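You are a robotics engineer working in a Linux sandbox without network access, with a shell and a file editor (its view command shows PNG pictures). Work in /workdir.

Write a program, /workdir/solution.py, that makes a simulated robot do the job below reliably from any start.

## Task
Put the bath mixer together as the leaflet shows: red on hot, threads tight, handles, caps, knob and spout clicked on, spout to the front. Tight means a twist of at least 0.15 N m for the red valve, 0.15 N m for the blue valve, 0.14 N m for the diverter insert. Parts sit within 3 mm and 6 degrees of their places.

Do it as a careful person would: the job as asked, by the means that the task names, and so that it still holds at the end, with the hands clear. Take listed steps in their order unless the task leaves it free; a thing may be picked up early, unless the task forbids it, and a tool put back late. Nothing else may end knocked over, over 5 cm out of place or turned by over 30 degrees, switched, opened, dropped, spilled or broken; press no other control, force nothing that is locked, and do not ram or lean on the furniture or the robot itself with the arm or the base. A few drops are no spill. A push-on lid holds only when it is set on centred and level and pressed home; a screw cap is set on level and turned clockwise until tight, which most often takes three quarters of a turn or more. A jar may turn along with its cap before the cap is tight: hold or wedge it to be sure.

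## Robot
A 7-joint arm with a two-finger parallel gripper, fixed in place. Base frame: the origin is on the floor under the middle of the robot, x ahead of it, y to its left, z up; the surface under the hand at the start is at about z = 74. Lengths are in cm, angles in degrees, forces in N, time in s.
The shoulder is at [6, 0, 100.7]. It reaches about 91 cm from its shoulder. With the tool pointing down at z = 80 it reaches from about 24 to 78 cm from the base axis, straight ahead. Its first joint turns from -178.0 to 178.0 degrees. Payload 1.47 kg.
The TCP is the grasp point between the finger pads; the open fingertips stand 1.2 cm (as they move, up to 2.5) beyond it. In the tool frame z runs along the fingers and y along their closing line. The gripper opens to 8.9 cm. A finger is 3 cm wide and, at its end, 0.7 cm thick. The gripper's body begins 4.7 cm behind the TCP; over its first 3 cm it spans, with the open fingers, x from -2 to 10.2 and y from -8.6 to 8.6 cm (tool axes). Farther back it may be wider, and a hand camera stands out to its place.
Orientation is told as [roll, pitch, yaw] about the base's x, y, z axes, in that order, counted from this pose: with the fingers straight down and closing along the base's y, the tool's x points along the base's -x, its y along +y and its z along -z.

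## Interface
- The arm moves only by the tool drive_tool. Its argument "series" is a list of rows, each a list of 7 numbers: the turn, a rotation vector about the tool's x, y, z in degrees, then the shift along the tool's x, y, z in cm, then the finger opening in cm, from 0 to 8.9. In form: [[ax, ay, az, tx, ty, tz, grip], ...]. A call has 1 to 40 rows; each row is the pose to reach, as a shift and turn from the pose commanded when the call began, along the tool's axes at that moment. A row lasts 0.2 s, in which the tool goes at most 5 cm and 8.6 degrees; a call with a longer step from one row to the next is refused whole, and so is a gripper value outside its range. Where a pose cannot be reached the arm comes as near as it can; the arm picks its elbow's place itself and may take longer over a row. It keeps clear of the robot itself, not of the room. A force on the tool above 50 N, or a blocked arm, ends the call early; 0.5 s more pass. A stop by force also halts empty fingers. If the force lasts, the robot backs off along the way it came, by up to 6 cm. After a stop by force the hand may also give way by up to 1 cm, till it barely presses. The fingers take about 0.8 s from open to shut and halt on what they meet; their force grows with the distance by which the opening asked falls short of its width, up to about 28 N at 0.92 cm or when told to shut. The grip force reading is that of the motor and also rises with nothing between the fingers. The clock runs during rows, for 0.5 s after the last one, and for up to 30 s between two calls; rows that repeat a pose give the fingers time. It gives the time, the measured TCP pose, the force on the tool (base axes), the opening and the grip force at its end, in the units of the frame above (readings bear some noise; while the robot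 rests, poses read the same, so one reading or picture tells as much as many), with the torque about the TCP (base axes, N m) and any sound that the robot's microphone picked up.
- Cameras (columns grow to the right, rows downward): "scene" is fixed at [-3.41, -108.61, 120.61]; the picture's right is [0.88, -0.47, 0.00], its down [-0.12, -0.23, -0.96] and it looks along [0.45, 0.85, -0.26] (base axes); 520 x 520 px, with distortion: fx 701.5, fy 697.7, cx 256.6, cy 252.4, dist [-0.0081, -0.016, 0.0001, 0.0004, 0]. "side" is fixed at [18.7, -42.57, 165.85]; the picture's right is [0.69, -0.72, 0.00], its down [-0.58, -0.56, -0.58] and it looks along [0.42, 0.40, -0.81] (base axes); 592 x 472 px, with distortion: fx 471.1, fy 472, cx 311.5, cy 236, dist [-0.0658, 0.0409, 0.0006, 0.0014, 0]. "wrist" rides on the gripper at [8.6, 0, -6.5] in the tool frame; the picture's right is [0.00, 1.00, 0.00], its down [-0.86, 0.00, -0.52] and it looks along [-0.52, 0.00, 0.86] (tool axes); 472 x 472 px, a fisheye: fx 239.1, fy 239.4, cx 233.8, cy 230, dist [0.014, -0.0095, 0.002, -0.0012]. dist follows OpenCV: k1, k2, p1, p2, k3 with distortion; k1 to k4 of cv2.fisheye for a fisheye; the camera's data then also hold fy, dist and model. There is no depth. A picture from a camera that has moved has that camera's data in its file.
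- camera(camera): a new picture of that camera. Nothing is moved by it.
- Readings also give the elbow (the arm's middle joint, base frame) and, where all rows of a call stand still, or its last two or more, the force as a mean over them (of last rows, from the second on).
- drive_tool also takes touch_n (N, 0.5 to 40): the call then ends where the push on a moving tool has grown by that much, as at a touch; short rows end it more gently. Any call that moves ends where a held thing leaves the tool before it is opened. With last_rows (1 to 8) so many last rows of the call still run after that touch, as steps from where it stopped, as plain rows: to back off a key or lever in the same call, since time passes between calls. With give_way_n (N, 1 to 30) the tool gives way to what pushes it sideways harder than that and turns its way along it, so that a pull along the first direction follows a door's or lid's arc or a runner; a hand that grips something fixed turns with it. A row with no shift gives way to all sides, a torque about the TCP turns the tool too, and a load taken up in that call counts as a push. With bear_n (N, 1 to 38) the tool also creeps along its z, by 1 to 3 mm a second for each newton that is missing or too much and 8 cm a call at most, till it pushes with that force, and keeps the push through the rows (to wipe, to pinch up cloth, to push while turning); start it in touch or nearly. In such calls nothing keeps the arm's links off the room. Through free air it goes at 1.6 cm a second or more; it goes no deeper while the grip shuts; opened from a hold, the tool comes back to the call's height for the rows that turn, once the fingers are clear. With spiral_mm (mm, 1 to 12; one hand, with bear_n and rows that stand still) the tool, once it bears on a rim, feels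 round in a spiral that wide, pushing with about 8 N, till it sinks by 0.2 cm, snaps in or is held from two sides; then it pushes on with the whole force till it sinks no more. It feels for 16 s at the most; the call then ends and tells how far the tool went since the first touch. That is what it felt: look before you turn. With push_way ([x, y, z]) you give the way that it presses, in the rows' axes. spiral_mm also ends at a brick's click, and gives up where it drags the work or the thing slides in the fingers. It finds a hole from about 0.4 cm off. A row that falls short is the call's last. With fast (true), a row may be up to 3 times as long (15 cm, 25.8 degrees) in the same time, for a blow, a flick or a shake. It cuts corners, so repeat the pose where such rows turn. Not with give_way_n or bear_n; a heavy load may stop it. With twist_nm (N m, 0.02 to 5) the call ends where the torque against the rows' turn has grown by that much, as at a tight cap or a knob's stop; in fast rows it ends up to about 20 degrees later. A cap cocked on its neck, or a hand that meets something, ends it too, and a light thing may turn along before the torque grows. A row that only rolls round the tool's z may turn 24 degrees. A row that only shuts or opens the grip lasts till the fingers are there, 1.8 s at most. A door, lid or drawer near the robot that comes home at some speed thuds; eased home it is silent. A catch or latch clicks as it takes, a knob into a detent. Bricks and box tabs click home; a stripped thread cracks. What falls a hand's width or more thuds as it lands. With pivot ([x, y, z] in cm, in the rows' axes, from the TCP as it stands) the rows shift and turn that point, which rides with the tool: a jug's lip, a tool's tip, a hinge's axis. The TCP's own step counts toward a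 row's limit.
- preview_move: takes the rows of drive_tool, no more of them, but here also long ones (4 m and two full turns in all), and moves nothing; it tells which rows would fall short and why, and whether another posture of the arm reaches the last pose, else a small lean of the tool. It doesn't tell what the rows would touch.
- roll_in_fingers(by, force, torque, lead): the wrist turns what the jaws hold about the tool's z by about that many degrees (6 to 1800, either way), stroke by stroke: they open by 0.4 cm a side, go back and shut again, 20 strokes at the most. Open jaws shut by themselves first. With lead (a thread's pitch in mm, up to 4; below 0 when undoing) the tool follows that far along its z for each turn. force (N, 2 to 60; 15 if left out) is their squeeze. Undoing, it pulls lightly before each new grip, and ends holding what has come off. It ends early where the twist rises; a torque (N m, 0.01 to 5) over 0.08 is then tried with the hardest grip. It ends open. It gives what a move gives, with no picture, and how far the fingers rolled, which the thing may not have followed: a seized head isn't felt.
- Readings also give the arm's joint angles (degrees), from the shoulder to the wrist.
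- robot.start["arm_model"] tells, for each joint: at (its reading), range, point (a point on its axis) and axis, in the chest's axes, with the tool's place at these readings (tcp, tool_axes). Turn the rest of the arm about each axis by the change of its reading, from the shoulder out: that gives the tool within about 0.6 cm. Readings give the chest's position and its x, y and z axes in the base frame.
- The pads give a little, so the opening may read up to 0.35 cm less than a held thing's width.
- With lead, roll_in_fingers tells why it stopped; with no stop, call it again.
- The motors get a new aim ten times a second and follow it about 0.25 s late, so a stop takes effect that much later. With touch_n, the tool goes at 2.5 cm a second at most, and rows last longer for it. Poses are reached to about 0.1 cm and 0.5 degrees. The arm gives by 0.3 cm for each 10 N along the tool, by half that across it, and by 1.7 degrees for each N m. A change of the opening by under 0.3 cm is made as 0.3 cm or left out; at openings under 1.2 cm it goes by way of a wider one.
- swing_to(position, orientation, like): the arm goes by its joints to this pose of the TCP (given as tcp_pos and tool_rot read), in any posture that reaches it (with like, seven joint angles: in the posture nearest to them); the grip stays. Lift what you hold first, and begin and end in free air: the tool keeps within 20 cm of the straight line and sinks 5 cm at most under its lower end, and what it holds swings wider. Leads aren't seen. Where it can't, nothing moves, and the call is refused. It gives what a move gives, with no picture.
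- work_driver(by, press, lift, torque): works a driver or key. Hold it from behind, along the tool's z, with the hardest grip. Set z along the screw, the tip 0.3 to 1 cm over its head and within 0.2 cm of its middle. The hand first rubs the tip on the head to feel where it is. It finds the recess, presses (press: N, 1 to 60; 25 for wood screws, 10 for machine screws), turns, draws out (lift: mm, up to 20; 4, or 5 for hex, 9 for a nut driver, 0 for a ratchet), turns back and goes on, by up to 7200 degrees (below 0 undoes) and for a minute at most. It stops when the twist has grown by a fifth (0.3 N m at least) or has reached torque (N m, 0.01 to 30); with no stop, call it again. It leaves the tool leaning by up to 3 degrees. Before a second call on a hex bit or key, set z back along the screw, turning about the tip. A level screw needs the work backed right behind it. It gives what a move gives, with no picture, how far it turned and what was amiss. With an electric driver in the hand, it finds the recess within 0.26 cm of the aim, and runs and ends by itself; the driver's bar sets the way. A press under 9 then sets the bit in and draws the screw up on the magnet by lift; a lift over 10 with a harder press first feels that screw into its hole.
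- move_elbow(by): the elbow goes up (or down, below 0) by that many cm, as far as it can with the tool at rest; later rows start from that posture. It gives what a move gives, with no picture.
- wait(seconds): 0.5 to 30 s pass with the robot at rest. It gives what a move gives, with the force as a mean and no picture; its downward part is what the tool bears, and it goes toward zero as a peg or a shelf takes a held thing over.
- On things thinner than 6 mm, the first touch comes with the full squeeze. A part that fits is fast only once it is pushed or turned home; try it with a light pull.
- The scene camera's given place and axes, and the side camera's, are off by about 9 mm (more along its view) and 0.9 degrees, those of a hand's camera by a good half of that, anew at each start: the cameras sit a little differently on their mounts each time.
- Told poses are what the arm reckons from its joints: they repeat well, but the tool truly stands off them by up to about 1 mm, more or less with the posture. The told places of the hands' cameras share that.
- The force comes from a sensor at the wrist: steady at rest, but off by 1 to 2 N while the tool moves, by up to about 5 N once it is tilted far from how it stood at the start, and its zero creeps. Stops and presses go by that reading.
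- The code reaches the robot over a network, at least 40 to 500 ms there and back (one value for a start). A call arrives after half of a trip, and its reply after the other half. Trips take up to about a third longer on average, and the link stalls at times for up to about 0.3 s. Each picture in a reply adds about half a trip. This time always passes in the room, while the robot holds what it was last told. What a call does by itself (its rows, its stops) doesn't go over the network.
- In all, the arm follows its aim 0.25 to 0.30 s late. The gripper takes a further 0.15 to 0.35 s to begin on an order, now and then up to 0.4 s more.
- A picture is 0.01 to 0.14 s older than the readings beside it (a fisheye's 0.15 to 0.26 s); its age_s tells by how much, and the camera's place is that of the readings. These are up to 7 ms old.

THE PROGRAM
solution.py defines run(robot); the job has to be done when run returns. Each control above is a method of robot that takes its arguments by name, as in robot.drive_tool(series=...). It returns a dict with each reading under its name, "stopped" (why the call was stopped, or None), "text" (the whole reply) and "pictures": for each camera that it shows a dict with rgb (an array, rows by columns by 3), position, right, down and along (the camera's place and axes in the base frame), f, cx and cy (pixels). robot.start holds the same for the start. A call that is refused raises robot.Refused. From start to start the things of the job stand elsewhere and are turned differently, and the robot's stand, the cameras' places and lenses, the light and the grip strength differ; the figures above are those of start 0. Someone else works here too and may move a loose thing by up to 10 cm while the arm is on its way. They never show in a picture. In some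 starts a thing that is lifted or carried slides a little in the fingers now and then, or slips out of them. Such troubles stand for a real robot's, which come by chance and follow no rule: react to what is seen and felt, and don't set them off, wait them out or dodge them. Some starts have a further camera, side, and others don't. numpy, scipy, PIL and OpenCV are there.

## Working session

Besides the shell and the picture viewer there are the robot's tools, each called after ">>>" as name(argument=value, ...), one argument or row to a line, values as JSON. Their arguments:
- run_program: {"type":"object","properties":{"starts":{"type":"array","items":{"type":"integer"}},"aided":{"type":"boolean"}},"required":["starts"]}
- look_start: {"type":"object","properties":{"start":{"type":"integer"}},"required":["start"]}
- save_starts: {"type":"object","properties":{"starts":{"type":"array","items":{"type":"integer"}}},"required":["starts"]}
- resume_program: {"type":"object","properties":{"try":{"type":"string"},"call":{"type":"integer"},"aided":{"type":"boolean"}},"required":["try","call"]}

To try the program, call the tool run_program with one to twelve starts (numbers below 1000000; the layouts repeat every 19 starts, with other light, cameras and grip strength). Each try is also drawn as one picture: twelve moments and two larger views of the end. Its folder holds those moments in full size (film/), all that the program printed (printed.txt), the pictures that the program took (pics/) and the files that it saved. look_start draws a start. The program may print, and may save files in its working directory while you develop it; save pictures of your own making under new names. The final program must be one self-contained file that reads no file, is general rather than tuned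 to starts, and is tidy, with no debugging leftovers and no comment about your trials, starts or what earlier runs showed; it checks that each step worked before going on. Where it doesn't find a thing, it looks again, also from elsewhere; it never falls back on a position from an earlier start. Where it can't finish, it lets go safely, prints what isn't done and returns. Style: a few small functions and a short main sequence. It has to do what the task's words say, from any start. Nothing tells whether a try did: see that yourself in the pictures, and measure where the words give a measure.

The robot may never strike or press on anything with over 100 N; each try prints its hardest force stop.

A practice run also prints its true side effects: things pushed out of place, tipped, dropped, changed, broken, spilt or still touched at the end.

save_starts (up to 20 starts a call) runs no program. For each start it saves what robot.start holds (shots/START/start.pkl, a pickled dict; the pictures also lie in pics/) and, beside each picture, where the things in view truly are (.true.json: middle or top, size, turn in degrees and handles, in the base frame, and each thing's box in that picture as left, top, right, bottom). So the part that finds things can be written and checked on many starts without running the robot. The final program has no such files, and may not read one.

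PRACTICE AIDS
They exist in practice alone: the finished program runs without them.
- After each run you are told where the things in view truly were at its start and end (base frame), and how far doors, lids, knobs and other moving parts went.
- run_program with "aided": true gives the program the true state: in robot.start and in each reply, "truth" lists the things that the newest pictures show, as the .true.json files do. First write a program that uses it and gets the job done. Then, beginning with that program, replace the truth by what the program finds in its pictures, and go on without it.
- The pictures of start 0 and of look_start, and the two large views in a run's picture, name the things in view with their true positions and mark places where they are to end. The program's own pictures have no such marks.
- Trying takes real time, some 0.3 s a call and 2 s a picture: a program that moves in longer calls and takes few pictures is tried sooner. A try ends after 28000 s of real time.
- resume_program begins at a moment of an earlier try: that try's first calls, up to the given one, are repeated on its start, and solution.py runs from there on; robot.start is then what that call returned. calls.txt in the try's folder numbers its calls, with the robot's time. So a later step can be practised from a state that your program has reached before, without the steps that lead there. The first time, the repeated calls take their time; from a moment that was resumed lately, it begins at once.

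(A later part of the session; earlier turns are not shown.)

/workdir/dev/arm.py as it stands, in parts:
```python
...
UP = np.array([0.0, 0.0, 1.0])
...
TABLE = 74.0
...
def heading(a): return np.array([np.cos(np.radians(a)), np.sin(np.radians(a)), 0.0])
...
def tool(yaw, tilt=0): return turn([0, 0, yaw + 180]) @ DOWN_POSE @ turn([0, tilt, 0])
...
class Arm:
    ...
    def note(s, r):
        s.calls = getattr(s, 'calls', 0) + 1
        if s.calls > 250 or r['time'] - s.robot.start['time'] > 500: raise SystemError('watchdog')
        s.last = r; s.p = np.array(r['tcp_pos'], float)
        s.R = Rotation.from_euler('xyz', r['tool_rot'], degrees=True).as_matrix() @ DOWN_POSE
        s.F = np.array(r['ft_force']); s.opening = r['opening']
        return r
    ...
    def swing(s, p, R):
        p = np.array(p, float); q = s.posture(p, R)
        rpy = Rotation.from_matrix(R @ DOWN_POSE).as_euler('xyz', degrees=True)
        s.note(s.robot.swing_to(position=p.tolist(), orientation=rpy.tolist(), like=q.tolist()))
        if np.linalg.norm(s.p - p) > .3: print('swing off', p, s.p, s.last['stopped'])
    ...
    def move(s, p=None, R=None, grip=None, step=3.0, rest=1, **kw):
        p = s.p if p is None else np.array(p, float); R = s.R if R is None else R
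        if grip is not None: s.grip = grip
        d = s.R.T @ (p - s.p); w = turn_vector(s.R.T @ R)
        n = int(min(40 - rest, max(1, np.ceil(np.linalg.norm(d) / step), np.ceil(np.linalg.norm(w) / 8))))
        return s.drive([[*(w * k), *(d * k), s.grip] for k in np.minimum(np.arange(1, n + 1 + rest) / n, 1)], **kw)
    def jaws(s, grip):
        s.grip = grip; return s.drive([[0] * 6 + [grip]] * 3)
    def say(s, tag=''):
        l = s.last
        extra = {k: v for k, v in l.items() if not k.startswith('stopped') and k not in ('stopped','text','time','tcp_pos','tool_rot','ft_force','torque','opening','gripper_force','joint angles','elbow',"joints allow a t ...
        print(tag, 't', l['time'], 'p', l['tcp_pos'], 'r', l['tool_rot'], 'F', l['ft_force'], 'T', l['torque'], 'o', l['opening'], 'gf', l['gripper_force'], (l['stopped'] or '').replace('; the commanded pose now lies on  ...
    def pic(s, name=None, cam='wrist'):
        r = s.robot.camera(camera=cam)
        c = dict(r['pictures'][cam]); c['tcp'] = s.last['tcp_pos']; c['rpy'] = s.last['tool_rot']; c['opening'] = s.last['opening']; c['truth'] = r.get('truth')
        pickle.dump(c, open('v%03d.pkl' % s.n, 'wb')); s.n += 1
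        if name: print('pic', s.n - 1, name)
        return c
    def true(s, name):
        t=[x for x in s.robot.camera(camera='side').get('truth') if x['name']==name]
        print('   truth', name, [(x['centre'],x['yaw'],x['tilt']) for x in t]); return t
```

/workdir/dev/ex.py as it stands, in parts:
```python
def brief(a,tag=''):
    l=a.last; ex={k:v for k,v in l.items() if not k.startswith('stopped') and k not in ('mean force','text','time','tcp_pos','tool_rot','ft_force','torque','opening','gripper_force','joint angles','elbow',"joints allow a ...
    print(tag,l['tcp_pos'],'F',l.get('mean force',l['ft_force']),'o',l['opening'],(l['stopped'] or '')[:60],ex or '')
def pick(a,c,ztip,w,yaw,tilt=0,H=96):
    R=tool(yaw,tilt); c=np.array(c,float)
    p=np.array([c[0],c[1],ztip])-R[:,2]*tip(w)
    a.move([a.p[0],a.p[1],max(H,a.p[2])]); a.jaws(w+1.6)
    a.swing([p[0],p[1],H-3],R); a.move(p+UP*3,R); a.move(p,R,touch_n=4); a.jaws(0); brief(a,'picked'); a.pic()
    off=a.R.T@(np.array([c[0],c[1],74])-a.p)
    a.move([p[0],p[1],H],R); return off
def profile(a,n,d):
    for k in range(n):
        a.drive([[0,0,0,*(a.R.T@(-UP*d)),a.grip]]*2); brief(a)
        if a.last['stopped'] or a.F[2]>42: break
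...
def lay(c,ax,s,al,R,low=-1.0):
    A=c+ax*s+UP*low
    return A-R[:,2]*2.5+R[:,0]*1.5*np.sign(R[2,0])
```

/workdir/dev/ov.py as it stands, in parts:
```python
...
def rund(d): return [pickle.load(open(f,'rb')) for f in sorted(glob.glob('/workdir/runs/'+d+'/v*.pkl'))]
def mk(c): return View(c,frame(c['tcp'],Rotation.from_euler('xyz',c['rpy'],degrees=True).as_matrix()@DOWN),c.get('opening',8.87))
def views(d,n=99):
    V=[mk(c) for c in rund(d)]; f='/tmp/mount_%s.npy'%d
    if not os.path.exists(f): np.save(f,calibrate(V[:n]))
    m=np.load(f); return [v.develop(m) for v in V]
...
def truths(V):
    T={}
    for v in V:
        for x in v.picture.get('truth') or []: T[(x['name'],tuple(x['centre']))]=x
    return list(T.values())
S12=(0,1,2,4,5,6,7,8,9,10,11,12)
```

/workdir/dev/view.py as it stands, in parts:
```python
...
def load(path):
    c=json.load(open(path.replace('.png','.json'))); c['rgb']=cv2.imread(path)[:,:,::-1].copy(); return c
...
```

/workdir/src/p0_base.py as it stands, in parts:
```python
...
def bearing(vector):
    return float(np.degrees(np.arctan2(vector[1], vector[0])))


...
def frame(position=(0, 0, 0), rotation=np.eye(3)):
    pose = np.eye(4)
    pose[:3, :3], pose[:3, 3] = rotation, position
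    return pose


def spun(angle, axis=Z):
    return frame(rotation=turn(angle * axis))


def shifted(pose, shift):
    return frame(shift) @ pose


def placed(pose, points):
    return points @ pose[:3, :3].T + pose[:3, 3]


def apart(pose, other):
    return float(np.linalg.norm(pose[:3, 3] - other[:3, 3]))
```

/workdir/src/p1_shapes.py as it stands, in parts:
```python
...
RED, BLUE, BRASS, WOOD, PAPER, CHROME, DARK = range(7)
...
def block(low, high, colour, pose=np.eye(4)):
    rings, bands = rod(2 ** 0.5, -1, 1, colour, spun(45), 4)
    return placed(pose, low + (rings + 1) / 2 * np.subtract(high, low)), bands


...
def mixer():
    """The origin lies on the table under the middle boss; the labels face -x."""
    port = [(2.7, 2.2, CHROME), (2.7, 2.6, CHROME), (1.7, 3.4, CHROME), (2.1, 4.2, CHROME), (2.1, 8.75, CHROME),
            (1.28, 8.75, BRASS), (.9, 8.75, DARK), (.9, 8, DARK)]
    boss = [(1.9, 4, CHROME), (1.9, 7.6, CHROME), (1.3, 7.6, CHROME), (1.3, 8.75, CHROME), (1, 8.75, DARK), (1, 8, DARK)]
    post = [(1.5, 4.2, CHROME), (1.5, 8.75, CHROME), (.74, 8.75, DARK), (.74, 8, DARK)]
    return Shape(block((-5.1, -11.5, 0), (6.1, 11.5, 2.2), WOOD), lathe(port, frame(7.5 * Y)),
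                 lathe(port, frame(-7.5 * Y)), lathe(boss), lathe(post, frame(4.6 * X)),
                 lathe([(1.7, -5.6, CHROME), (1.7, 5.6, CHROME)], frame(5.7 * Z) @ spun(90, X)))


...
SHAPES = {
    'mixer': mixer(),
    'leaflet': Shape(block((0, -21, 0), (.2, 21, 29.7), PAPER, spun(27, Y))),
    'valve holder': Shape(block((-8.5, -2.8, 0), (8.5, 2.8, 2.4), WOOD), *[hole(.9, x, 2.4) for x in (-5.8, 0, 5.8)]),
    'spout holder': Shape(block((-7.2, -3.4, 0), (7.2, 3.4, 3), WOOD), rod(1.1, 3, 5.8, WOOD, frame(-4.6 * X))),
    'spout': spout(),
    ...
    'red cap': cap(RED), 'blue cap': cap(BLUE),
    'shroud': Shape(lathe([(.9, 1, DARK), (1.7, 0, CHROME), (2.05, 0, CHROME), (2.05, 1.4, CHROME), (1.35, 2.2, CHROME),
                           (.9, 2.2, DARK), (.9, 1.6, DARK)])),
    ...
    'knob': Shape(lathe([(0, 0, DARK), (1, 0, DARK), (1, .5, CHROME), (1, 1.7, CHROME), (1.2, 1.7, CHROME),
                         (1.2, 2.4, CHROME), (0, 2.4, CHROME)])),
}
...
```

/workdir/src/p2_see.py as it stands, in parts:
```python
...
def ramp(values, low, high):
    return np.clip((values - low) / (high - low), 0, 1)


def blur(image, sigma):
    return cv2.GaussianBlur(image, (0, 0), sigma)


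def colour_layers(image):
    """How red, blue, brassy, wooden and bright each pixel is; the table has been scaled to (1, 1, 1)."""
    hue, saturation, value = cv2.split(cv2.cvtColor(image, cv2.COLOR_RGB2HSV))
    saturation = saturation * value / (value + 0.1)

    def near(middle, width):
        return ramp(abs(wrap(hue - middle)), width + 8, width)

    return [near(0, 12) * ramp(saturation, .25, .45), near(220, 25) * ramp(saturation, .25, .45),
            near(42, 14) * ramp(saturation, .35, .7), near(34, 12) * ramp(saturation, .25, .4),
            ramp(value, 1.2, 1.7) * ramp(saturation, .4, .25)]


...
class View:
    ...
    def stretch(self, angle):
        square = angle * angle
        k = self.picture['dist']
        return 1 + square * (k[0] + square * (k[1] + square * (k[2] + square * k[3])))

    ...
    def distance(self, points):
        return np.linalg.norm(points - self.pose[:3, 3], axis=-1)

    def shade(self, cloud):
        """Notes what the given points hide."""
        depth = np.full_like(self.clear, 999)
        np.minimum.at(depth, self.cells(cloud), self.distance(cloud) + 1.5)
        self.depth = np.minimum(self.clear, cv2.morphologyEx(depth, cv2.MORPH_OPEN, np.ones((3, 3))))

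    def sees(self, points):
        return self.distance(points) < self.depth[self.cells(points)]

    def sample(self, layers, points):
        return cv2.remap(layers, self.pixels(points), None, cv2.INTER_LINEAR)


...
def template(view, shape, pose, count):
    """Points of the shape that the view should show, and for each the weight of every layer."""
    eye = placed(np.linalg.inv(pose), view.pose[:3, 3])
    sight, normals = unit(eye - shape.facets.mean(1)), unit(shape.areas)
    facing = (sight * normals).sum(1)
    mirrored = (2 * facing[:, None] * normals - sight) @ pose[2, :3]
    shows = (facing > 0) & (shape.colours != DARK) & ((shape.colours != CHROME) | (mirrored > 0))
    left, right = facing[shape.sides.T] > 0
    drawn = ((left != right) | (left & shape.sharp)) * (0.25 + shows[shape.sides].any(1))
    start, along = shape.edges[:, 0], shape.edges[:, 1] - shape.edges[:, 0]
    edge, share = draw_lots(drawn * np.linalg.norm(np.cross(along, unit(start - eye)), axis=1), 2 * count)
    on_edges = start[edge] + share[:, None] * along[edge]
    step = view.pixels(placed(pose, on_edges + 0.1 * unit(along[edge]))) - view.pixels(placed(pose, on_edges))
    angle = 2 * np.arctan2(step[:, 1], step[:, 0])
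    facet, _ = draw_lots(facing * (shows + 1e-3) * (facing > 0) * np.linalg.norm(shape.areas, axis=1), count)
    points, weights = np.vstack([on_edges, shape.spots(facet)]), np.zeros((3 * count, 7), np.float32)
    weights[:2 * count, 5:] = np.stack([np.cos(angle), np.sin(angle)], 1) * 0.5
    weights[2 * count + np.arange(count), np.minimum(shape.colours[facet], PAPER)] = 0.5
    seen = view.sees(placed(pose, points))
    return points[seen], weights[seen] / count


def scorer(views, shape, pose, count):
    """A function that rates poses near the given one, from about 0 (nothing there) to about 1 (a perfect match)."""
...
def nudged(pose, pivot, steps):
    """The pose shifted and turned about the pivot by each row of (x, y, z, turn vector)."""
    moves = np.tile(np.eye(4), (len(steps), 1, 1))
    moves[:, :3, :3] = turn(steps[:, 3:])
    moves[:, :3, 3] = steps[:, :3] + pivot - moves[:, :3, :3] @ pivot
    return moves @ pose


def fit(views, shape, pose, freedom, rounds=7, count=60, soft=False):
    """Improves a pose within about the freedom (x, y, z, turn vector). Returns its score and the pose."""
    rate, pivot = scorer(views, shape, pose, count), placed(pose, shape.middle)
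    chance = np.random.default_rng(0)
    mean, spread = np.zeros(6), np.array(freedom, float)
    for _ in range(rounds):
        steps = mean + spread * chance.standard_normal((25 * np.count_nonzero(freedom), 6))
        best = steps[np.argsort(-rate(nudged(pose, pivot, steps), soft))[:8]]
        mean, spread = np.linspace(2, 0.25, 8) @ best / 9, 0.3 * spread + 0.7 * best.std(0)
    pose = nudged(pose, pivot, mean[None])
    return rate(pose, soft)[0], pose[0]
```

View /tmp/a.png

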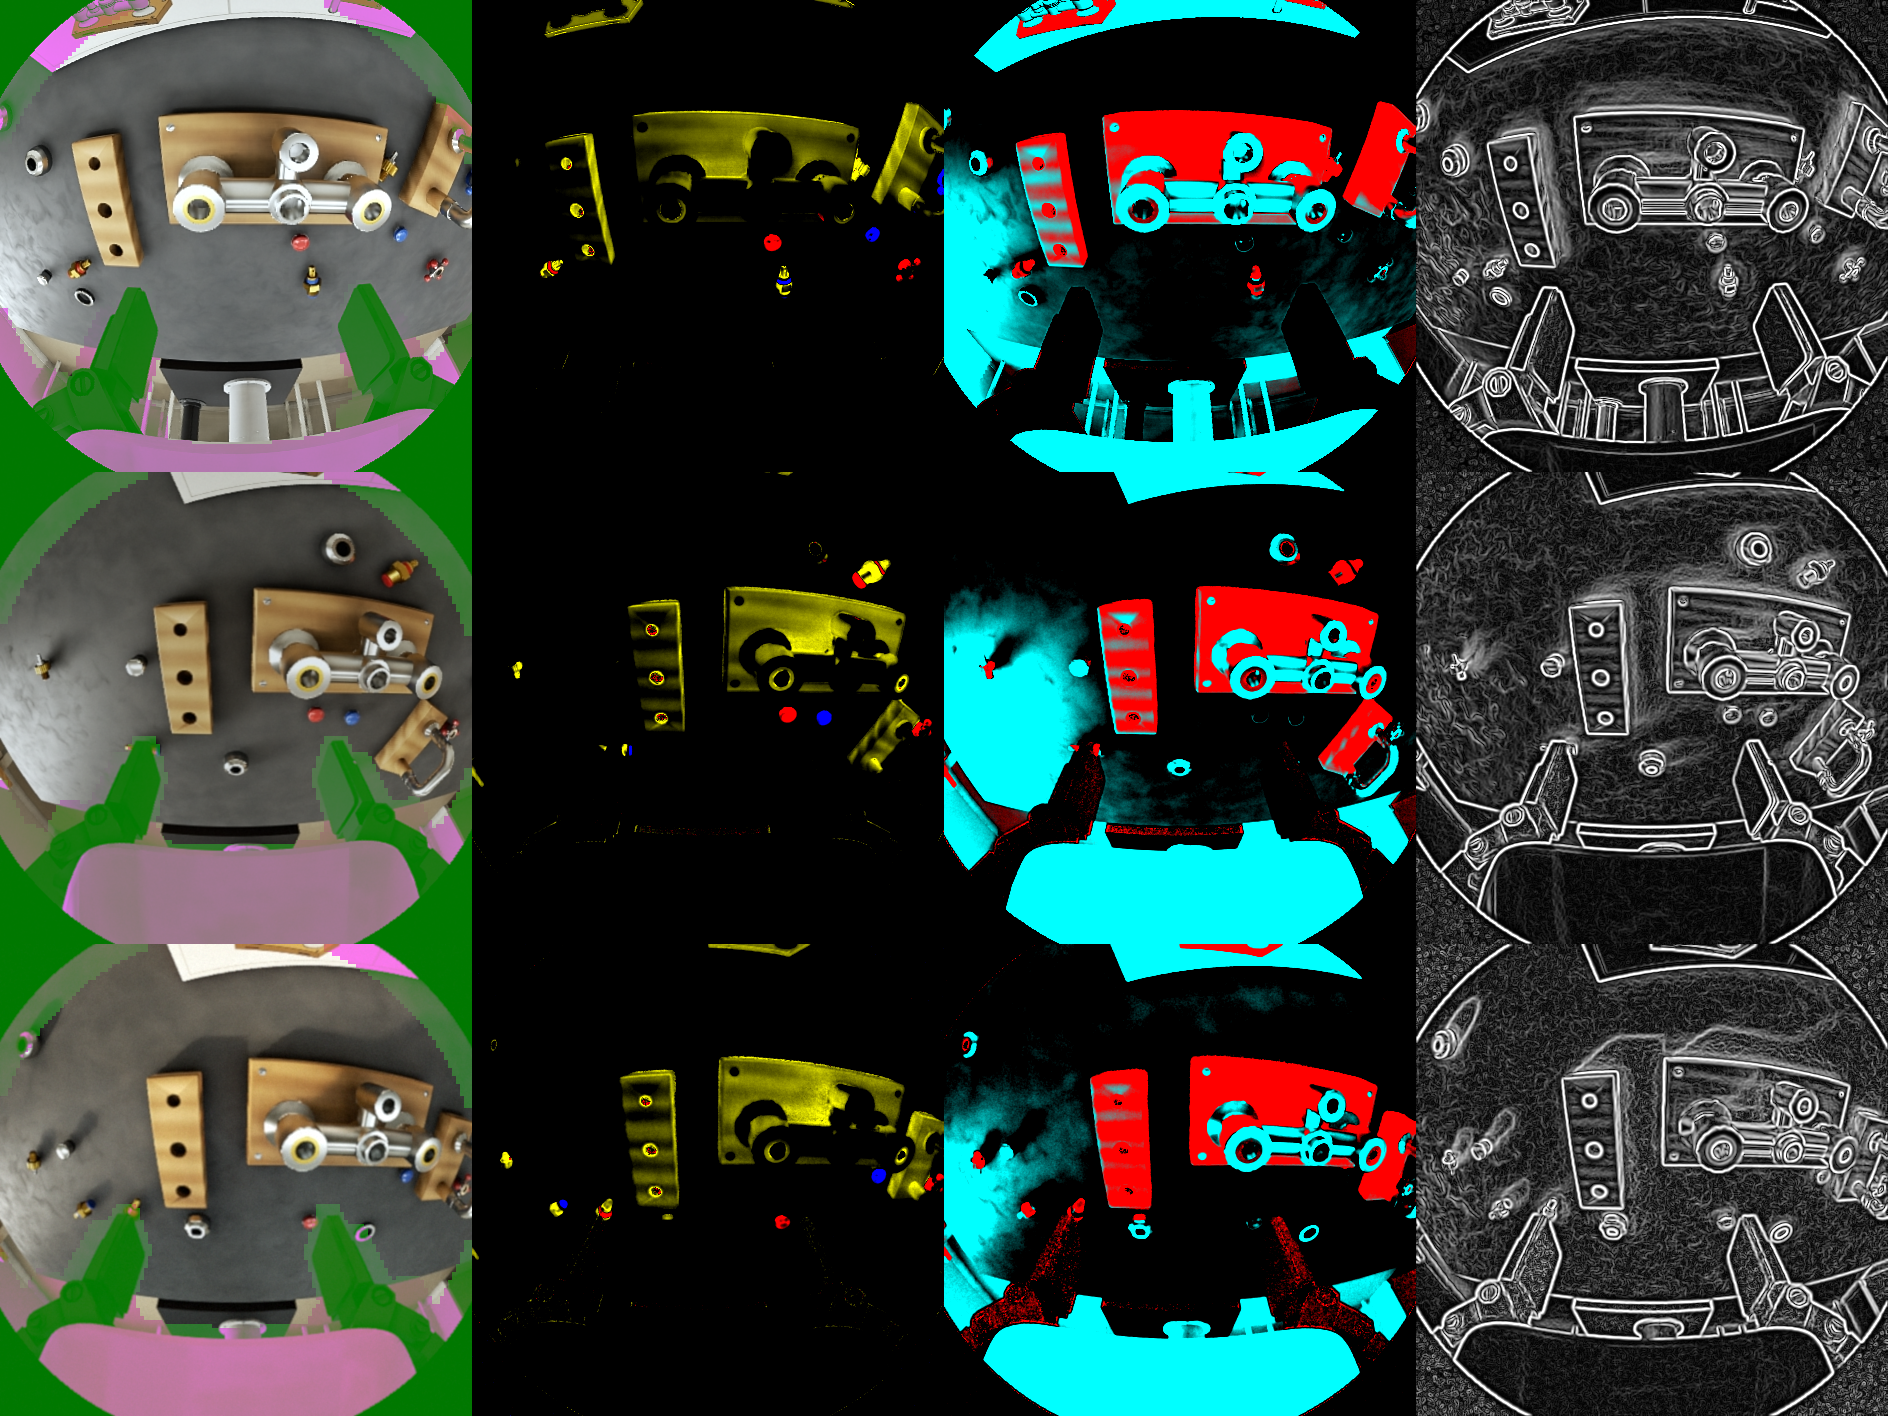

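```bash
cd /workdir/src; python3 - <<'E'
s=open('p2_see.py').read()
s=s.replace('''            ramp(value, 1.2, 1.7) * ramp(saturation, .4, .25)]''','''            ramp(value, 1.4, 1.8) * grey, ramp(value / (around + 0.1), 1.2, 1.8) * grey]''')
s=s.replace('''    def near(middle, width):''','''    grey, around = ramp(saturation, .4, .25), cv2.morphologyEx(blur(value, 1), cv2.MORPH_OPEN, np.ones((45, 45)))

    def near(middle, width):''').replace("(value + 0.1)\n\n    grey","(value + 0.1)\n    grey")
s=s.replace("How red, blue, brassy, wooden and bright each pixel is","How well each pixel fits each colour")
s=s.replace("(3 * count, 7)","(3 * count, 8)").replace("weights[:2 * count, 5:]","weights[:2 * count, 6:]").replace("np.minimum(shape.colours[facet], PAPER)","np.minimum(shape.colours[facet], CHROME)")
open('p2_see.py','w').write(s)
s=open('p1_shapes.py').read()
s=s.replace("block((-5.1, -11.5, 0), (6.1, 11.5, 2.2), WOOD)","block((-5.1, -11.5, 0), (6.9, 11.5, 2.2), WOOD)")
s=s.replace("(2.05, 1.4, CHROME), (1.35, 2.2, CHROME)","(2.05, 1.2, CHROME), (1.87, 1.6, CHROME), (1.35, 2.2, CHROME)")
s=s.replace("(1.2, 2.4, CHROME), (0, 2.4, CHROME)","(1.2, 2.1, CHROME), (1.05, 2.35, CHROME), (0, 2.4, CHROME)")
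open('p1_shapes.py','w').write(s)
E
cd ../dev; cat >> ov.py <<'E'
NAMES={'chrome shroud':'shroud','spout ring':'ring','diverter knob':'knob','red index cap':'red cap','blue index cap':'blue cap','red cross handle':'red handle','blue cross handle':'blue handle','diverter insert':'insert','swan spout':'spout'}
def kind(x): return NAMES.get(x['name'],x['name'])
E
cat > t2.py <<'E'
from ov import *
R={}
for s in S12:
    V=views('016_start%d'%s); line=[]; t=time.time()
    for x in truths(V):
        k=kind(x)
        if k in('shroud','ring','knob','red cap','blue cap','red handle','blue handle'):
            p=frame([*x['centre'][:2],74])@spun(x['yaw']); p0=shifted(p,[.2,-.2,0])
            sc,q=fit(V,SHAPES[k],p0,[.3,.3,0,0,0,5*('handle' in k)]); e=(q-p)[:2,3]*10
            sc2,q2=fit(V,SHAPES[k],q,[.1,.1,.1,0,0,0])
            R.setdefault(k,[]).append([*e,sc,(q2[2,3]-74)*10]); line.append([*e,(q2[2,3]-74)*10])
    line=np.array(line); print(s,'mean',line.mean(0),'std',line.std(0),'max',abs(line).max(0),round(time.time()-t,1))
for k,v in R.items(): v=np.array(v); print(k,len(v),'mean',v.mean(0),'std',v.std(0),'min',v[:,2].min())
E
python3 t2.py
```

```text
Traceback (most recent call last):
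  File "/workdir/dev/t2.py", line 9, in <module>
    sc,q=fit(V,SHAPES[k],p0,[.3,.3,0,0,0,5*('handle' in k)]); e=(q-p)[:2,3]*10
         ~~~^^^^^^^^^^^^^^^^^^^^^^^^^^^^^^^^^^^^^^^^^^^^^^^^
  File "/workdir/src/p2_see.py", line 191, in fit
    best = steps[np.argsort(-rate(nudged(pose, pivot, steps), soft))[:8]]
                             ~~~~^^^^^^^^^^^^^^^^^^^^^^^^^^^^^^^^^^
  File "/workdir/src/p2_see.py", line 171, in rate
    score += worth * view.sample(view.soft if soft else view.sharp, spots).reshape(len(poses), -1) @ weights.ravel()
                     ~~~~~~~~~~~^^^^^^^^^^^^^^^^^^^^^^^^^^^^^^^^^^^^^^^^^^
  File "/workdir/src/p2_see.py", line 106, in sample
    return cv2.remap(layers, self.pixels(points), None, cv2.INTER_LINEAR)
           ~~~~~~~~~^^^^^^^^^^^^^^^^^^^^^^^^^^^^^^^^^^^^^^^^^^^^^^^^^^^^^
cv2.error: OpenCV(4.12.0) /io/opencv/modules/imgproc/src/imgwarp.cpp:1821: error: (-215:Assertion failed) ((map1.type() == CV_32FC2 || map1.type() == CV_16SC2) && map2.empty()) || (map1.type() == CV_32FC1 && map2.type() == CV_32FC1) in function 'remap'
```

```bash
cd /workdir/src; python3 - <<'E'
s=open('p2_see.py').read()
s=s.replace("k = self.picture['dist']","k = [float(k) for k in self.picture['dist']]")
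open('p2_see.py','w').write(s)
E
cd ../dev; python3 t2.py
```

```text
0 mean [ 0.7   0.26 -1.06] std [0.97 0.56 0.7 ] max [2.37 1.34 1.96] 0.4
1 mean [-1.44  0.11 -0.85] std [0.66 0.58 0.86] max [2.48 0.88 2.31] 0.4
2 mean [0.84 1.   1.18] std [0.5  0.65 0.83] max [1.5  1.71 2.18] 0.4
4 mean [-0.6  -0.01  1.  ] std [0.79 0.61 1.15] max [1.81 1.1  2.35] 0.5
5 mean [ 0.18  1.51 -0.04] std [0.84 0.56 1.57] max [1.55 2.2  2.32] 0.5
6 mean [-0.61 -0.19  1.29] std [1.33 0.53 0.73] max [2.29 0.81 2.62] 0.4
7 mean [-0.12  0.71  0.24] std [0.52 0.6  1.48] max [0.89 1.35 2.66] 0.5
8 mean [-0.47  0.47 -0.68] std [0.45 0.65 0.56] max [1.37 1.52 1.79] 0.5
9 mean [-0.37  1.1   0.1 ] std [0.58 0.47 1.01] max [1.3  1.77 1.67] 0.5
10 mean [-0.26  0.81 -0.09] std [0.87 0.3  0.97] max [1.75 1.39 2.38] 0.5
11 mean [0.8  0.61 0.32] std [0.42 0.18 0.86] max [1.53 0.8  1.5 ] 0.5
12 mean [-0.09  0.67 -1.12] std [0.89 0.59 1.06] max [1.87 1.69 2.84] 0.5
shroud 24 mean [0.26 0.56 0.83 0.41] std [0.89 0.8  0.07 1.13] min 0.6744813499517187
ring 12 mean [ 0.16  0.79  1.   -1.08] std [1.08 0.66 0.1  0.78] min 0.8514436014557918
red handle 12 mean [-0.07  0.33  0.55 -0.23] std [0.78 0.77 0.05 1.07] min 0.4569648508538226
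blue handle 12 mean [0.08 0.42 0.53 0.57] std [0.95 0.67 0.04 1.33] min 0.48475258848917063
red cap 12 mean [-0.88  0.54  0.8   0.37] std [0.91 0.56 0.07 1.  ] min 0.6572547439707679
blue cap 12 mean [-0.85  0.76  0.81  0.53] std [0.79 0.59 0.1  1.  ] min 0.7057382937501382
knob 12 mean [ 0.06  0.74  0.79 -0.78] std [0.95 0.71 0.1  1.62] min 0.6204939735961064
```

```bash
cd /workdir/src; python3 - <<'E'
s=open('p2_see.py').read()
i=s.index('def fit(')
s=s[:i]+'''def fit(views, shape, pose, freedom, rough=False):
    """Improves a pose within about the freedom (x, y, z, turn vector). Returns its score and the pose."""
    rate, pivot = scorer(views, shape, pose, 25 if rough else 80), placed(pose, shape.middle)
    chance, free = np.random.default_rng(0), np.count_nonzero(freedom)
    best = np.zeros((1, 6))
    for spread in np.geomspace(1, 0.2 if rough else 0.06, free + (0 if rough else 4)):
        steps = np.vstack([best, np.resize(best, (25 * free, 6)) + spread * chance.normal(0, freedom, (25 * free, 6))])
        scores = rate(nudged(pose, pivot, steps), rough)
        best = steps[np.argsort(-scores)[:4]]
    return scores.max(), nudged(pose, pivot, best)[0]
'''
open('p2_see.py','w').write(s)
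E
cat > p3_find.py <<'E'


# ---------------------------------------------------------------- finding things

FLOOR = np.stack(np.meshgrid(np.arange(28, 95, .5), np.arange(-60, 60, .5), [TABLE], indexing='ij'), -1)[:, :, 0]


def hints(views, colour, height, radius, count, taken=()):
    """Places at a height over the table where the views agree on a colour (for chrome: on edges)."""
    points, total, worth = FLOOR + height * Z, 0, 0.1
    for view in views:
        layer = blur(np.hypot(view.sharp[..., 6], view.sharp[..., 7]), 1) if colour == CHROME else view.soft[..., colour]
        weight = view.sees(points) * np.minimum(1, 25 / view.distance(points)) ** 3
        total, worth = total + weight * view.sample(np.ascontiguousarray(layer), points), worth + weight
    free = np.ones(points.shape[:2], np.uint8)
    for cloud in taken:
        cell = np.round((cloud - FLOOR[0, 0])[cloud[:, 2] < TABLE + 3.5, :2] * 2).astype(int)
        free[tuple(np.clip(cell, 0, np.array(free.shape) - 1).T)] = 0
    strength = blur(total / worth * cv2.erode(free, np.ones((3, 3))), radius * 2)
    peaks = (strength == cv2.dilate(strength, np.ones((7, 7)))) & (strength > 0.01)
    return FLOOR[peaks][np.argsort(-strength[peaks])[:count]]


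def resting(shape, spot, yaw, tilt=0):
    """The pose of a shape that rests on the spot."""
    pose = spun(yaw) @ spun(tilt, Y)
    middle, lowest = placed(pose, shape.middle), placed(pose, shape.cloud)[:, 2].min()
    return shifted(pose, spot - [middle[0], middle[1], lowest])


def search(views, shape, starts, reach, swing):
    """The best fits on a level support, out from the given poses."""
    rough = sorted((fit(views, shape, pose, [reach, reach, 0, 0, 0, swing], True) for pose in starts), key=lambda f: -f[0])
    return sorted((fit(views, shape, pose, [.3, .3, 0, 0, 0, swing / 3]) for _, pose in rough[:6]), key=lambda f: -f[0])
E
cd ../dev; cat > t3.py <<'E'
from ov import *
K={ # colour,height,radius,count,yaws,tilt,reach,swing
'mixer':(WOOD,2.2,4,3,(0,),0,2.5,3),
'leaflet':(PAPER,2,4,3,(-15,0,15),0,5,6),
'valve holder':(WOOD,2.4,2.5,3,range(-60,61,20),0,2,8),
'spout holder':(WOOD,3,2.5,3,range(-60,61,20),0,2,8),
'red handle':(RED,1.7,1.8,3,(0,30,60),0,.8,12),'blue handle':(BLUE,1.7,1.8,3,(0,30,60),0,.8,12),
'red valve':(RED,1.2,1.2,3,range(0,360,30),90,.8,12),'blue valve':(BLUE,1.2,1.2,3,range(0,360,30),90,.8,12),
'insert':(BRASS,1.2,.8,4,range(0,360,30),90,.6,12),
'red cap':(RED,1.3,.6,3,(0,),0,.6,0),'blue cap':(BLUE,1.3,.6,3,(0,),0,.6,0),
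'shroud':(CHROME,2,1.3,10,(0,),0,.7,0),'ring':(CHROME,1,1.5,10,(0,),0,.7,0),'knob':(CHROME,2.3,1,10,(0,),0,.7,0)}
import pickle
if __name__=='__main__':
  for s in map(int,sys.argv[1:]) if sys.argv[1:] else S12:
    V=views('016_start%d'%s); T=truths(V); taken=[]; out='%d '%s; t=time.time(); W={}
    for k,(col,h,rad,n,yaws,tilt,reach,sw) in K.items():
        sh=SHAPES[k]; sp=hints(V,col,h,rad,n,taken)
        r=search(V,sh,[resting(sh,p,y,tilt) for p in sp for y in yaws],reach,sw)
        for rep in range(1+(k=='shroud')):
            sc,p=r[0]; r=[f for f in r if apart(f[1],p)>2]; W[k+' 2'*rep]=p
            c=placed(p,sh.middle); e=[np.linalg.norm((c-x['centre'])[:2]) for x in T if kind(x)==k]
            out+='| %s %.2f/%.2f %s'%(k[:1]+k.split()[-1][:3],sc,r[0][0] if r else 0,'e%.1f'%min(e) if e else np.r_[p[:2,3],bearing(p[:3,0])])
            taken.append(placed(p,sh.cloud))
        if 'holder' in k or k=='mixer':
            for v in V: v.shade(np.vstack(taken))
    print(out,round(time.time()-t)); pickle.dump(W,open('/tmp/W%d.pkl'%s,'wb'))
E
python3 t3.py
```

```text
0 | mmix 0.61/0.33 [62.07 -0.98 -0.08]| llea 0.57/0.56 e67.8| vhol 0.97/0.60 e0.1| shol 0.78/0.37 e0.1| rhan 0.62/0.15 e0.0| bhan 0.49/0.13 e0.0| rval 0.54/0.24 e0.2| bval 0.51/0.29 e0.1| iins 0.50/0.45 e0.1| rcap 0.77/0.13 e0.0| bcap 0.86/0.16 e0.0| sshr 0.80/0.78 e0.1| sshr 0.78/0.41 e0.1| rrin 0.87/0.33 e0.3| kkno 0.71/0.55 e0.2 6
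1 | mmix 0.42/0.38 [61.91 -3.65  0.23]| llea 1.09/0.78 e2.8| vhol 1.14/0.72 e0.1| shol 0.74/0.52 e0.1| rhan 0.52/0.17 e0.2| bhan 0.55/0.17 e0.1| rval 0.66/0.32 e0.2| bval 0.60/0.32 e0.2| iins 0.35/0.32 e25.3| rcap 0.76/0.35 e0.3| bcap 0.82/0.28 e0.1| sshr 0.80/0.78 e0.1| sshr 0.78/0.51 e0.2| rrin 0.95/0.28 e0.2| kkno 1.02/0.50 e0.1 6
2 | mmix 0.66/0.26 [ 62.09 -10.86  -0.03]| llea 1.08/0.48 e2.6| vhol 1.17/0.48 e0.2| shol 0.83/0.48 e0.2| rhan 0.48/0.15 e0.1| bhan 0.60/0.15 e0.2| rval 0.59/0.37 e0.1| bval 0.52/0.00 e0.1| iins 0.37/0.35 e53.9| rcap 0.86/0.32 e0.1| bcap 0.96/0.25 e0.2| sshr 0.91/0.86 e0.2| sshr 0.86/0.44 e0.1| rrin 0.97/0.23 e0.1| kkno 0.84/0.19 e0.1 6
4 | mmix 0.57/0.25 [62.05 -0.99  0.02]| llea 1.09/0.00 e2.8| vhol 0.97/0.50 e0.0| shol 0.90/0.32 e0.0| rhan 0.57/0.12 e0.2| bhan 0.46/0.15 e0.1| rval 0.42/0.30 e0.1| bval 0.51/0.00 e0.0| iins 0.37/0.35 e0.4| rcap 0.66/0.31 e0.1| bcap 0.73/0.32 e0.1| sshr 0.84/0.83 e0.1| sshr 0.83/0.48 e0.1| rrin 0.89/0.35 e0.1| kkno 0.78/0.62 e0.0 7
5 | mmix 0.60/0.31 [62.09 -0.84  0.24]| llea 1.11/0.39 e2.7| vhol 1.00/0.54 e0.2| shol 0.75/0.00 e0.2| rhan 0.60/0.13 e0.2| bhan 0.51/0.16 e0.1| rval 0.42/0.23 e0.1| bval 0.46/0.28 e0.2| iins 0.42/0.34 e0.3| rcap 0.76/0.35 e0.2| bcap 0.71/0.23 e0.2| sshr 0.82/0.68 e0.2| sshr 0.68/0.52 e0.2| rrin 1.15/0.40 e0.2| kkno 0.76/0.48 e0.2 6
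6 | mmix 0.59/0.24 [ 61.95 -10.99  -0.07]| llea 0.62/0.48 e1.6| vhol 1.14/0.45 e0.1| shol 0.81/0.00 e0.0| rhan 0.49/0.16 e0.1| bhan 0.50/0.16 e0.1| rval 0.54/0.34 e0.0| bval 0.46/0.26 e0.1| iins 0.40/0.35 e0.1| rcap 0.81/0.23 e0.2| bcap 0.87/0.22 e0.1| sshr 0.89/0.67 e0.2| sshr 0.67/0.49 e0.2| rrin 0.98/0.42 e0.1| kkno 0.83/0.45 e0.1 6
7 | mmix 0.65/0.34 [67.07 -5.95 -0.1 ]| llea 1.13/0.86 e2.6| vhol 1.18/0.54 e0.1| shol 0.81/0.00 e0.1| rhan 0.58/0.17 e0.2| bhan 0.51/0.15 e0.1| rval 0.57/0.34 e0.0| bval 0.47/0.22 e0.1| iins 0.55/0.43 e0.1| rcap 0.91/0.28 e0.1| bcap 0.92/0.36 e0.0| sshr 0.97/0.90 e0.1| sshr 0.90/0.50 e0.1| rrin 1.15/0.18 e0.0| kkno 0.65/0.52 e0.1 6
8 | mmix 0.67/0.33 [ 67.01 -10.87   0.15]| llea 1.08/0.79 e2.8| vhol 1.16/0.56 e0.1| shol 0.77/0.45 e0.0| rhan 0.52/0.13 e0.1| bhan 0.59/0.17 e0.1| rval 0.66/0.40 e0.0| bval 0.48/0.25 e0.0| iins 0.50/0.34 e0.2| rcap 0.87/0.35 e0.1| bcap 0.72/0.31 e0.2| sshr 0.92/0.90 e0.0| sshr 0.90/0.52 e0.0| rrin 1.05/0.24 e0.1| kkno 0.81/0.46 e0.1 5
9 | mmix 0.60/0.35 [62.03 -0.92  0.09]| llea 0.62/0.53 e66.4| vhol 1.04/0.39 e0.2| shol 0.76/0.34 e0.1| rhan 0.61/0.14 e0.1| bhan 0.59/0.15 e0.1| rval 0.66/0.37 e0.1| bval 0.54/0.30 e0.2| iins 0.56/0.36 e0.2| rcap 0.89/0.17 e0.2| bcap 0.96/0.18 e0.1| sshr 0.83/0.79 e0.2| sshr 0.79/0.42 e0.1| rrin 0.95/0.36 e0.1| kkno 0.61/0.58 e0.2 5
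10 | mmix 0.37/0.28 [62.13  6.57 -0.02]| llea 1.08/0.79 e2.7| vhol 1.15/0.58 e0.1| shol 0.86/0.45 e0.2| rhan 0.57/0.16 e0.1| bhan 0.50/0.17 e0.1| rval 0.60/0.28 e0.1| bval 0.49/0.28 e0.1| iins 0.55/0.39 e0.1| rcap 0.74/0.37 e0.1| bcap 0.71/0.35 e0.2| sshr 0.91/0.81 e0.1| sshr 0.81/0.52 e0.1| rrin 1.09/0.40 e0.1| kkno 0.68/0.45 e0.1 5
11 | mmix 0.61/0.26 [62.15 -0.95 -0.05]| llea 1.12/0.45 e2.6| vhol 1.10/0.60 e0.1| shol 0.81/0.00 e0.2| rhan 0.47/0.15 e0.1| bhan 0.55/0.16 e0.1| rval 0.60/0.32 e0.1| bval 0.44/0.23 e0.1| iins 0.47/0.27 e0.1| rcap 0.78/0.23 e0.1| bcap 0.71/0.30 e0.1| sshr 0.89/0.80 e0.1| sshr 0.80/0.55 e0.2| rrin 1.08/0.30 e0.1| kkno 0.91/0.43 e0.1 5
12 | mmix 0.57/0.32 [62.01 -0.94 -0.06]| llea 1.11/0.51 e2.8| vhol 1.00/0.47 e0.0| shol 0.67/0.00 e0.1| rhan 0.57/0.15 e0.0| bhan 0.54/0.20 e0.1| rval 0.53/0.32 e0.1| bval 0.57/0.29 e0.0| iins 0.50/0.34 e0.1| rcap 0.78/0.27 e0.0| bcap 0.75/0.29 e0.3| sshr 0.83/0.80 e0.1| sshr 0.80/0.52 e0.1| rrin 0.95/0.41 e0.1| kkno 0.83/0.52 e0.1 6
```

```bash
cd /workdir/dev; python3 - <<'E'
from ov import *
W=pickle.load(open('/tmp/W5.pkl','rb'))
for k,p in W.items(): print(k,placed(p,SHAPES[k.rstrip(' 2')].middle),round(bearing(p[:3,2])),round(bearing(p[:3,0])))
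for x in truths([mk(c) for c in rund('016_start5')]): print(x['name'],x['centre'],x['yaw'])
E
```

```text
mixer [62.99 -0.84 78.38] 0 0
leaflet [88.72  8.1  87.28] 0 -6
valve holder [58.99 19.23 75.2 ] 0 0
spout holder [ 66.05 -21.03  76.9 ] 0 1
red handle [ 52.25 -27.22  75.3 ] 0 37
blue handle [ 69.81 -31.35  75.3 ] 0 56
red valve [37.76 19.43 75.2 ] 163 163
blue valve [59.17 26.79 75.2 ] -145 -145
insert [47.53  8.14 75.25] -34 -34
red cap [47.03 -1.46 74.8 ] 0 0
blue cap [ 39.37 -11.12  74.8 ] 0 0
shroud [39.64  4.79 75.1 ] 0 0
shroud 2 [66.45 45.4  75.1 ] 0 0
ring [72.27  7.63 74.5 ] 0 0
knob [60.44 34.96 75.2 ] 0 0
chrome shroud [39.6, 4.6, 75.1] -176.0
chrome shroud [66.4, 45.2, 75.1] -179.0
spout ring [72.2, 7.4, 74.5] -160.0
red valve [37.7, 19.3, 75.2] 14.0
blue valve [59.1, 26.6, 75.2] 65.0
red cross handle [52.2, -27.4, 75.3] -53.0
blue cross handle [69.7, -31.4, 75.3] -34.0
red index cap [47.1, -1.6, 74.8] 89.0
blue index cap [39.5, -11.2, 74.8] 79.0
diverter insert [47.7, 7.9, 75.2] 147.0
diverter knob [60.4, 34.8, 75.2] 20.0
swan spout [65.8, -21.2, 80.5] -89.0
spout holder [66.0, -21.2, 76.9] -89.0
leaflet [91.4, 7.8, 87.3] -96.0
valve holder [59.0, 19.0, 75.2] -90.0
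```

```bash
cd /workdir/dev; cat > e12.py <<'E'
import os
M=np.array([62.0,-1.0,82.75])
def screw(a,port,zt,yaw,name,low=4):
    a.move(a.p-a.R[:,2]*4+UP*6); a.swing(port+UP*12,tool(yaw)); a.move(port+UP*(zt+2.5),touch_n=3); brief(a); a.pic()
    for k in range(4):
        a.note(a.robot.roll_in_fingers(by=900,force=20,torque=0.3,lead=2)); a.say(); print(a.last['text'][-300:]); a.true(name)
        if a.last['stopped']: break
    a.jaws(4); a.move(a.p+UP*10)
def push(a,top,name):
    a.move(a.p+UP*3); a.jaws(0); a.move(top+UP*3.2); a.move(top+UP*1,step=.3,touch_n=3); brief(a,'top')
    for f in (10,20,30,40):
        a.move(a.p-UP*4,step=.5,touch_n=f); brief(a,' press %d'%f); a.true(name)
        if 'heard' in a.last: break
    a.move(a.p+UP*5)
def insert(a,fam):
    c=np.array([47.65,7.95,75.25]); ax=heading(-33); port=M+[4.6,0,0]
    R=tool(147,45) if fam==1 else tool(-33,-25); p=lay(c,ax,(2.9 if fam==1 else 3.6)-2.05,0,R)
    a.jaws(4); a.swing(p+UP*12,R); a.move(p+UP*3,R); a.pic(); a.move(p,R,touch_n=3); brief(a); a.jaws(0); brief(a); a.pic()
    bottom=a.R.T@(c-ax*2.05-a.p); a.move(p+UP*18,R); a.pic()
    R=tool(165,-45) if fam==1 else tool(0,65)
    a.swing(port+UP*8-R@bottom,R); a.say(); a.move(port+UP*.7-R@bottom,R,touch_n=3); brief(a); a.pic(); a.true('diverter insert')
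    a.move(port-UP*1-R@bottom,R,step=.2,touch_n=3); brief(a); print(a.p+a.R@bottom); a.pic(); a.jaws(4); a.true('diverter insert')
    screw(a,port,.85,0,'diverter insert')
    off=pick(a,[60.4,34.8,74],75.2,2.4,30)
    R=tool(0); a.swing(port+UP*7-R@off,R); a.pic()
    a.move(port+UP*3.2-R@off,R,touch_n=3); a.move(port+UP*.5-R@off,R,touch_n=3,step=.3); brief(a,'knob'); print(a.p+R@off); a.pic(); a.true('diverter knob')
    profile(a,5,.2); a.jaws(4); t=a.true('diverter knob'); push(a,port+UP*(t[0]['centre'][2]+1.2-82.75),'diverter knob')
def spout(a,err=0):
    off=pick(a,[72.2,7.4,74],74.25,3.9,0,H=94)
    R=tool(0); a.swing(M+UP*4-R@off,R); a.pic()
    a.move(M+UP*.6-R@off,R,touch_n=3); a.move(M-UP*1.6-R@off,R,touch_n=3,step=.3); brief(a,'ring'); print(a.p+R@off); a.pic(); a.true('spout ring')
    profile(a,4,.15); a.jaws(5.2); a.true('spout ring')
    foot=np.array([65.8,-21.2,75])+heading(1)*4
    off=pick(a,foot-heading(1)*1.5,82.5,2.0,1,H=100); off=off+a.R.T@(heading(1)*1.5+UP); a.pic(); a.true('swan spout')
    R=tool(0); a.swing(M+UP*4-R@off,R); a.pic()
    a.move(M+UP*.6-R@off,R,touch_n=3); a.move(M-UP*2.5-R@off,R,touch_n=3,step=.3); brief(a,'spout'); print(a.p+R@off); a.pic(); a.true('swan spout')
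    profile(a,8,.2); a.jaws(4); t=a.true('swan spout'); a.move(a.p+UP*5); a.pic(); a.true('swan spout')
    if t: push(a,M+[-2.5,0,t[0]['centre'][2]+5.5-82.75],'swan spout')
def valve(a):
    c=np.array([59.1,26.6,75.2]); ax=heading(-145); port=M+[0,-7.5,0]
    c=np.array([37.7,19.3,75.2]); ax=heading(164); port=M+[0,7.5,0]
    R=tool(164,-25); p=lay(c,ax,3.9-2.9,0,R)
    R=tool(-16,45); p=lay(c,ax,.4,0,R)
    a.jaws(4.2); a.swing(p+UP*12,R); a.move(p+UP*3,R); a.pic(); a.move(p,R,touch_n=3); brief(a); a.jaws(0); brief(a); a.pic()
    bottom=a.R.T@(c-ax*2.9-a.p); a.move(p+UP*18,R); a.pic()
    R=tool(155,-45)
    a.swing(port+UP*8-R@bottom,R); a.move(port+UP*.7-R@bottom,R,touch_n=3); brief(a); a.pic()
    a.move(port-UP*1.1-R@bottom,R,step=.2,touch_n=3); brief(a); print(a.p+a.R@bottom); a.jaws(4.2); a.true('red valve')
    screw(a,port,1.1,5,'red valve')
    off=pick(a,[39.6,4.6,74],74.4,4.1,0)
    R=tool(0); a.swing(port+UP*7-R@off,R)
    a.move(port+UP*2.5-R@off,R,touch_n=3); a.move(port-UP*.5-R@off,R,touch_n=3,step=.3); brief(a,'shroud'); print(a.p+R@off); a.jaws(5.7)
    off=pick(a,[52.2,-27.4,74],74.9,4.6,-53+45)
    R=tool(45); a.swing(port+UP*7-R@off,R); a.pic()
    a.move(port+UP*1-R@off,R,touch_n=3,step=.3); brief(a,'handle'); print(a.p+R@off); a.pic(); a.true('red cross handle')
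    a.move(port+UP*1-R@off,R,touch_n=10,step=.3); brief(a,'handle'); print(a.p+R@off); a.pic(); a.true('red cross handle')
    a.jaws(6.2); t=a.true('red cross handle'); push(a,port+UP*(t[0]['centre'][2]+1.3-82.75),'red cross handle')
def run(robot):
    a = Arm(robot); k=int(os.getcwd().split('start')[-1])//19
    [lambda:insert(a,1),lambda:insert(a,2),lambda:spout(a),lambda:valve(a)][k%4]()
E
cat arm.py ex.py e12.py > ../solution.py
```

```text
(no output)
```

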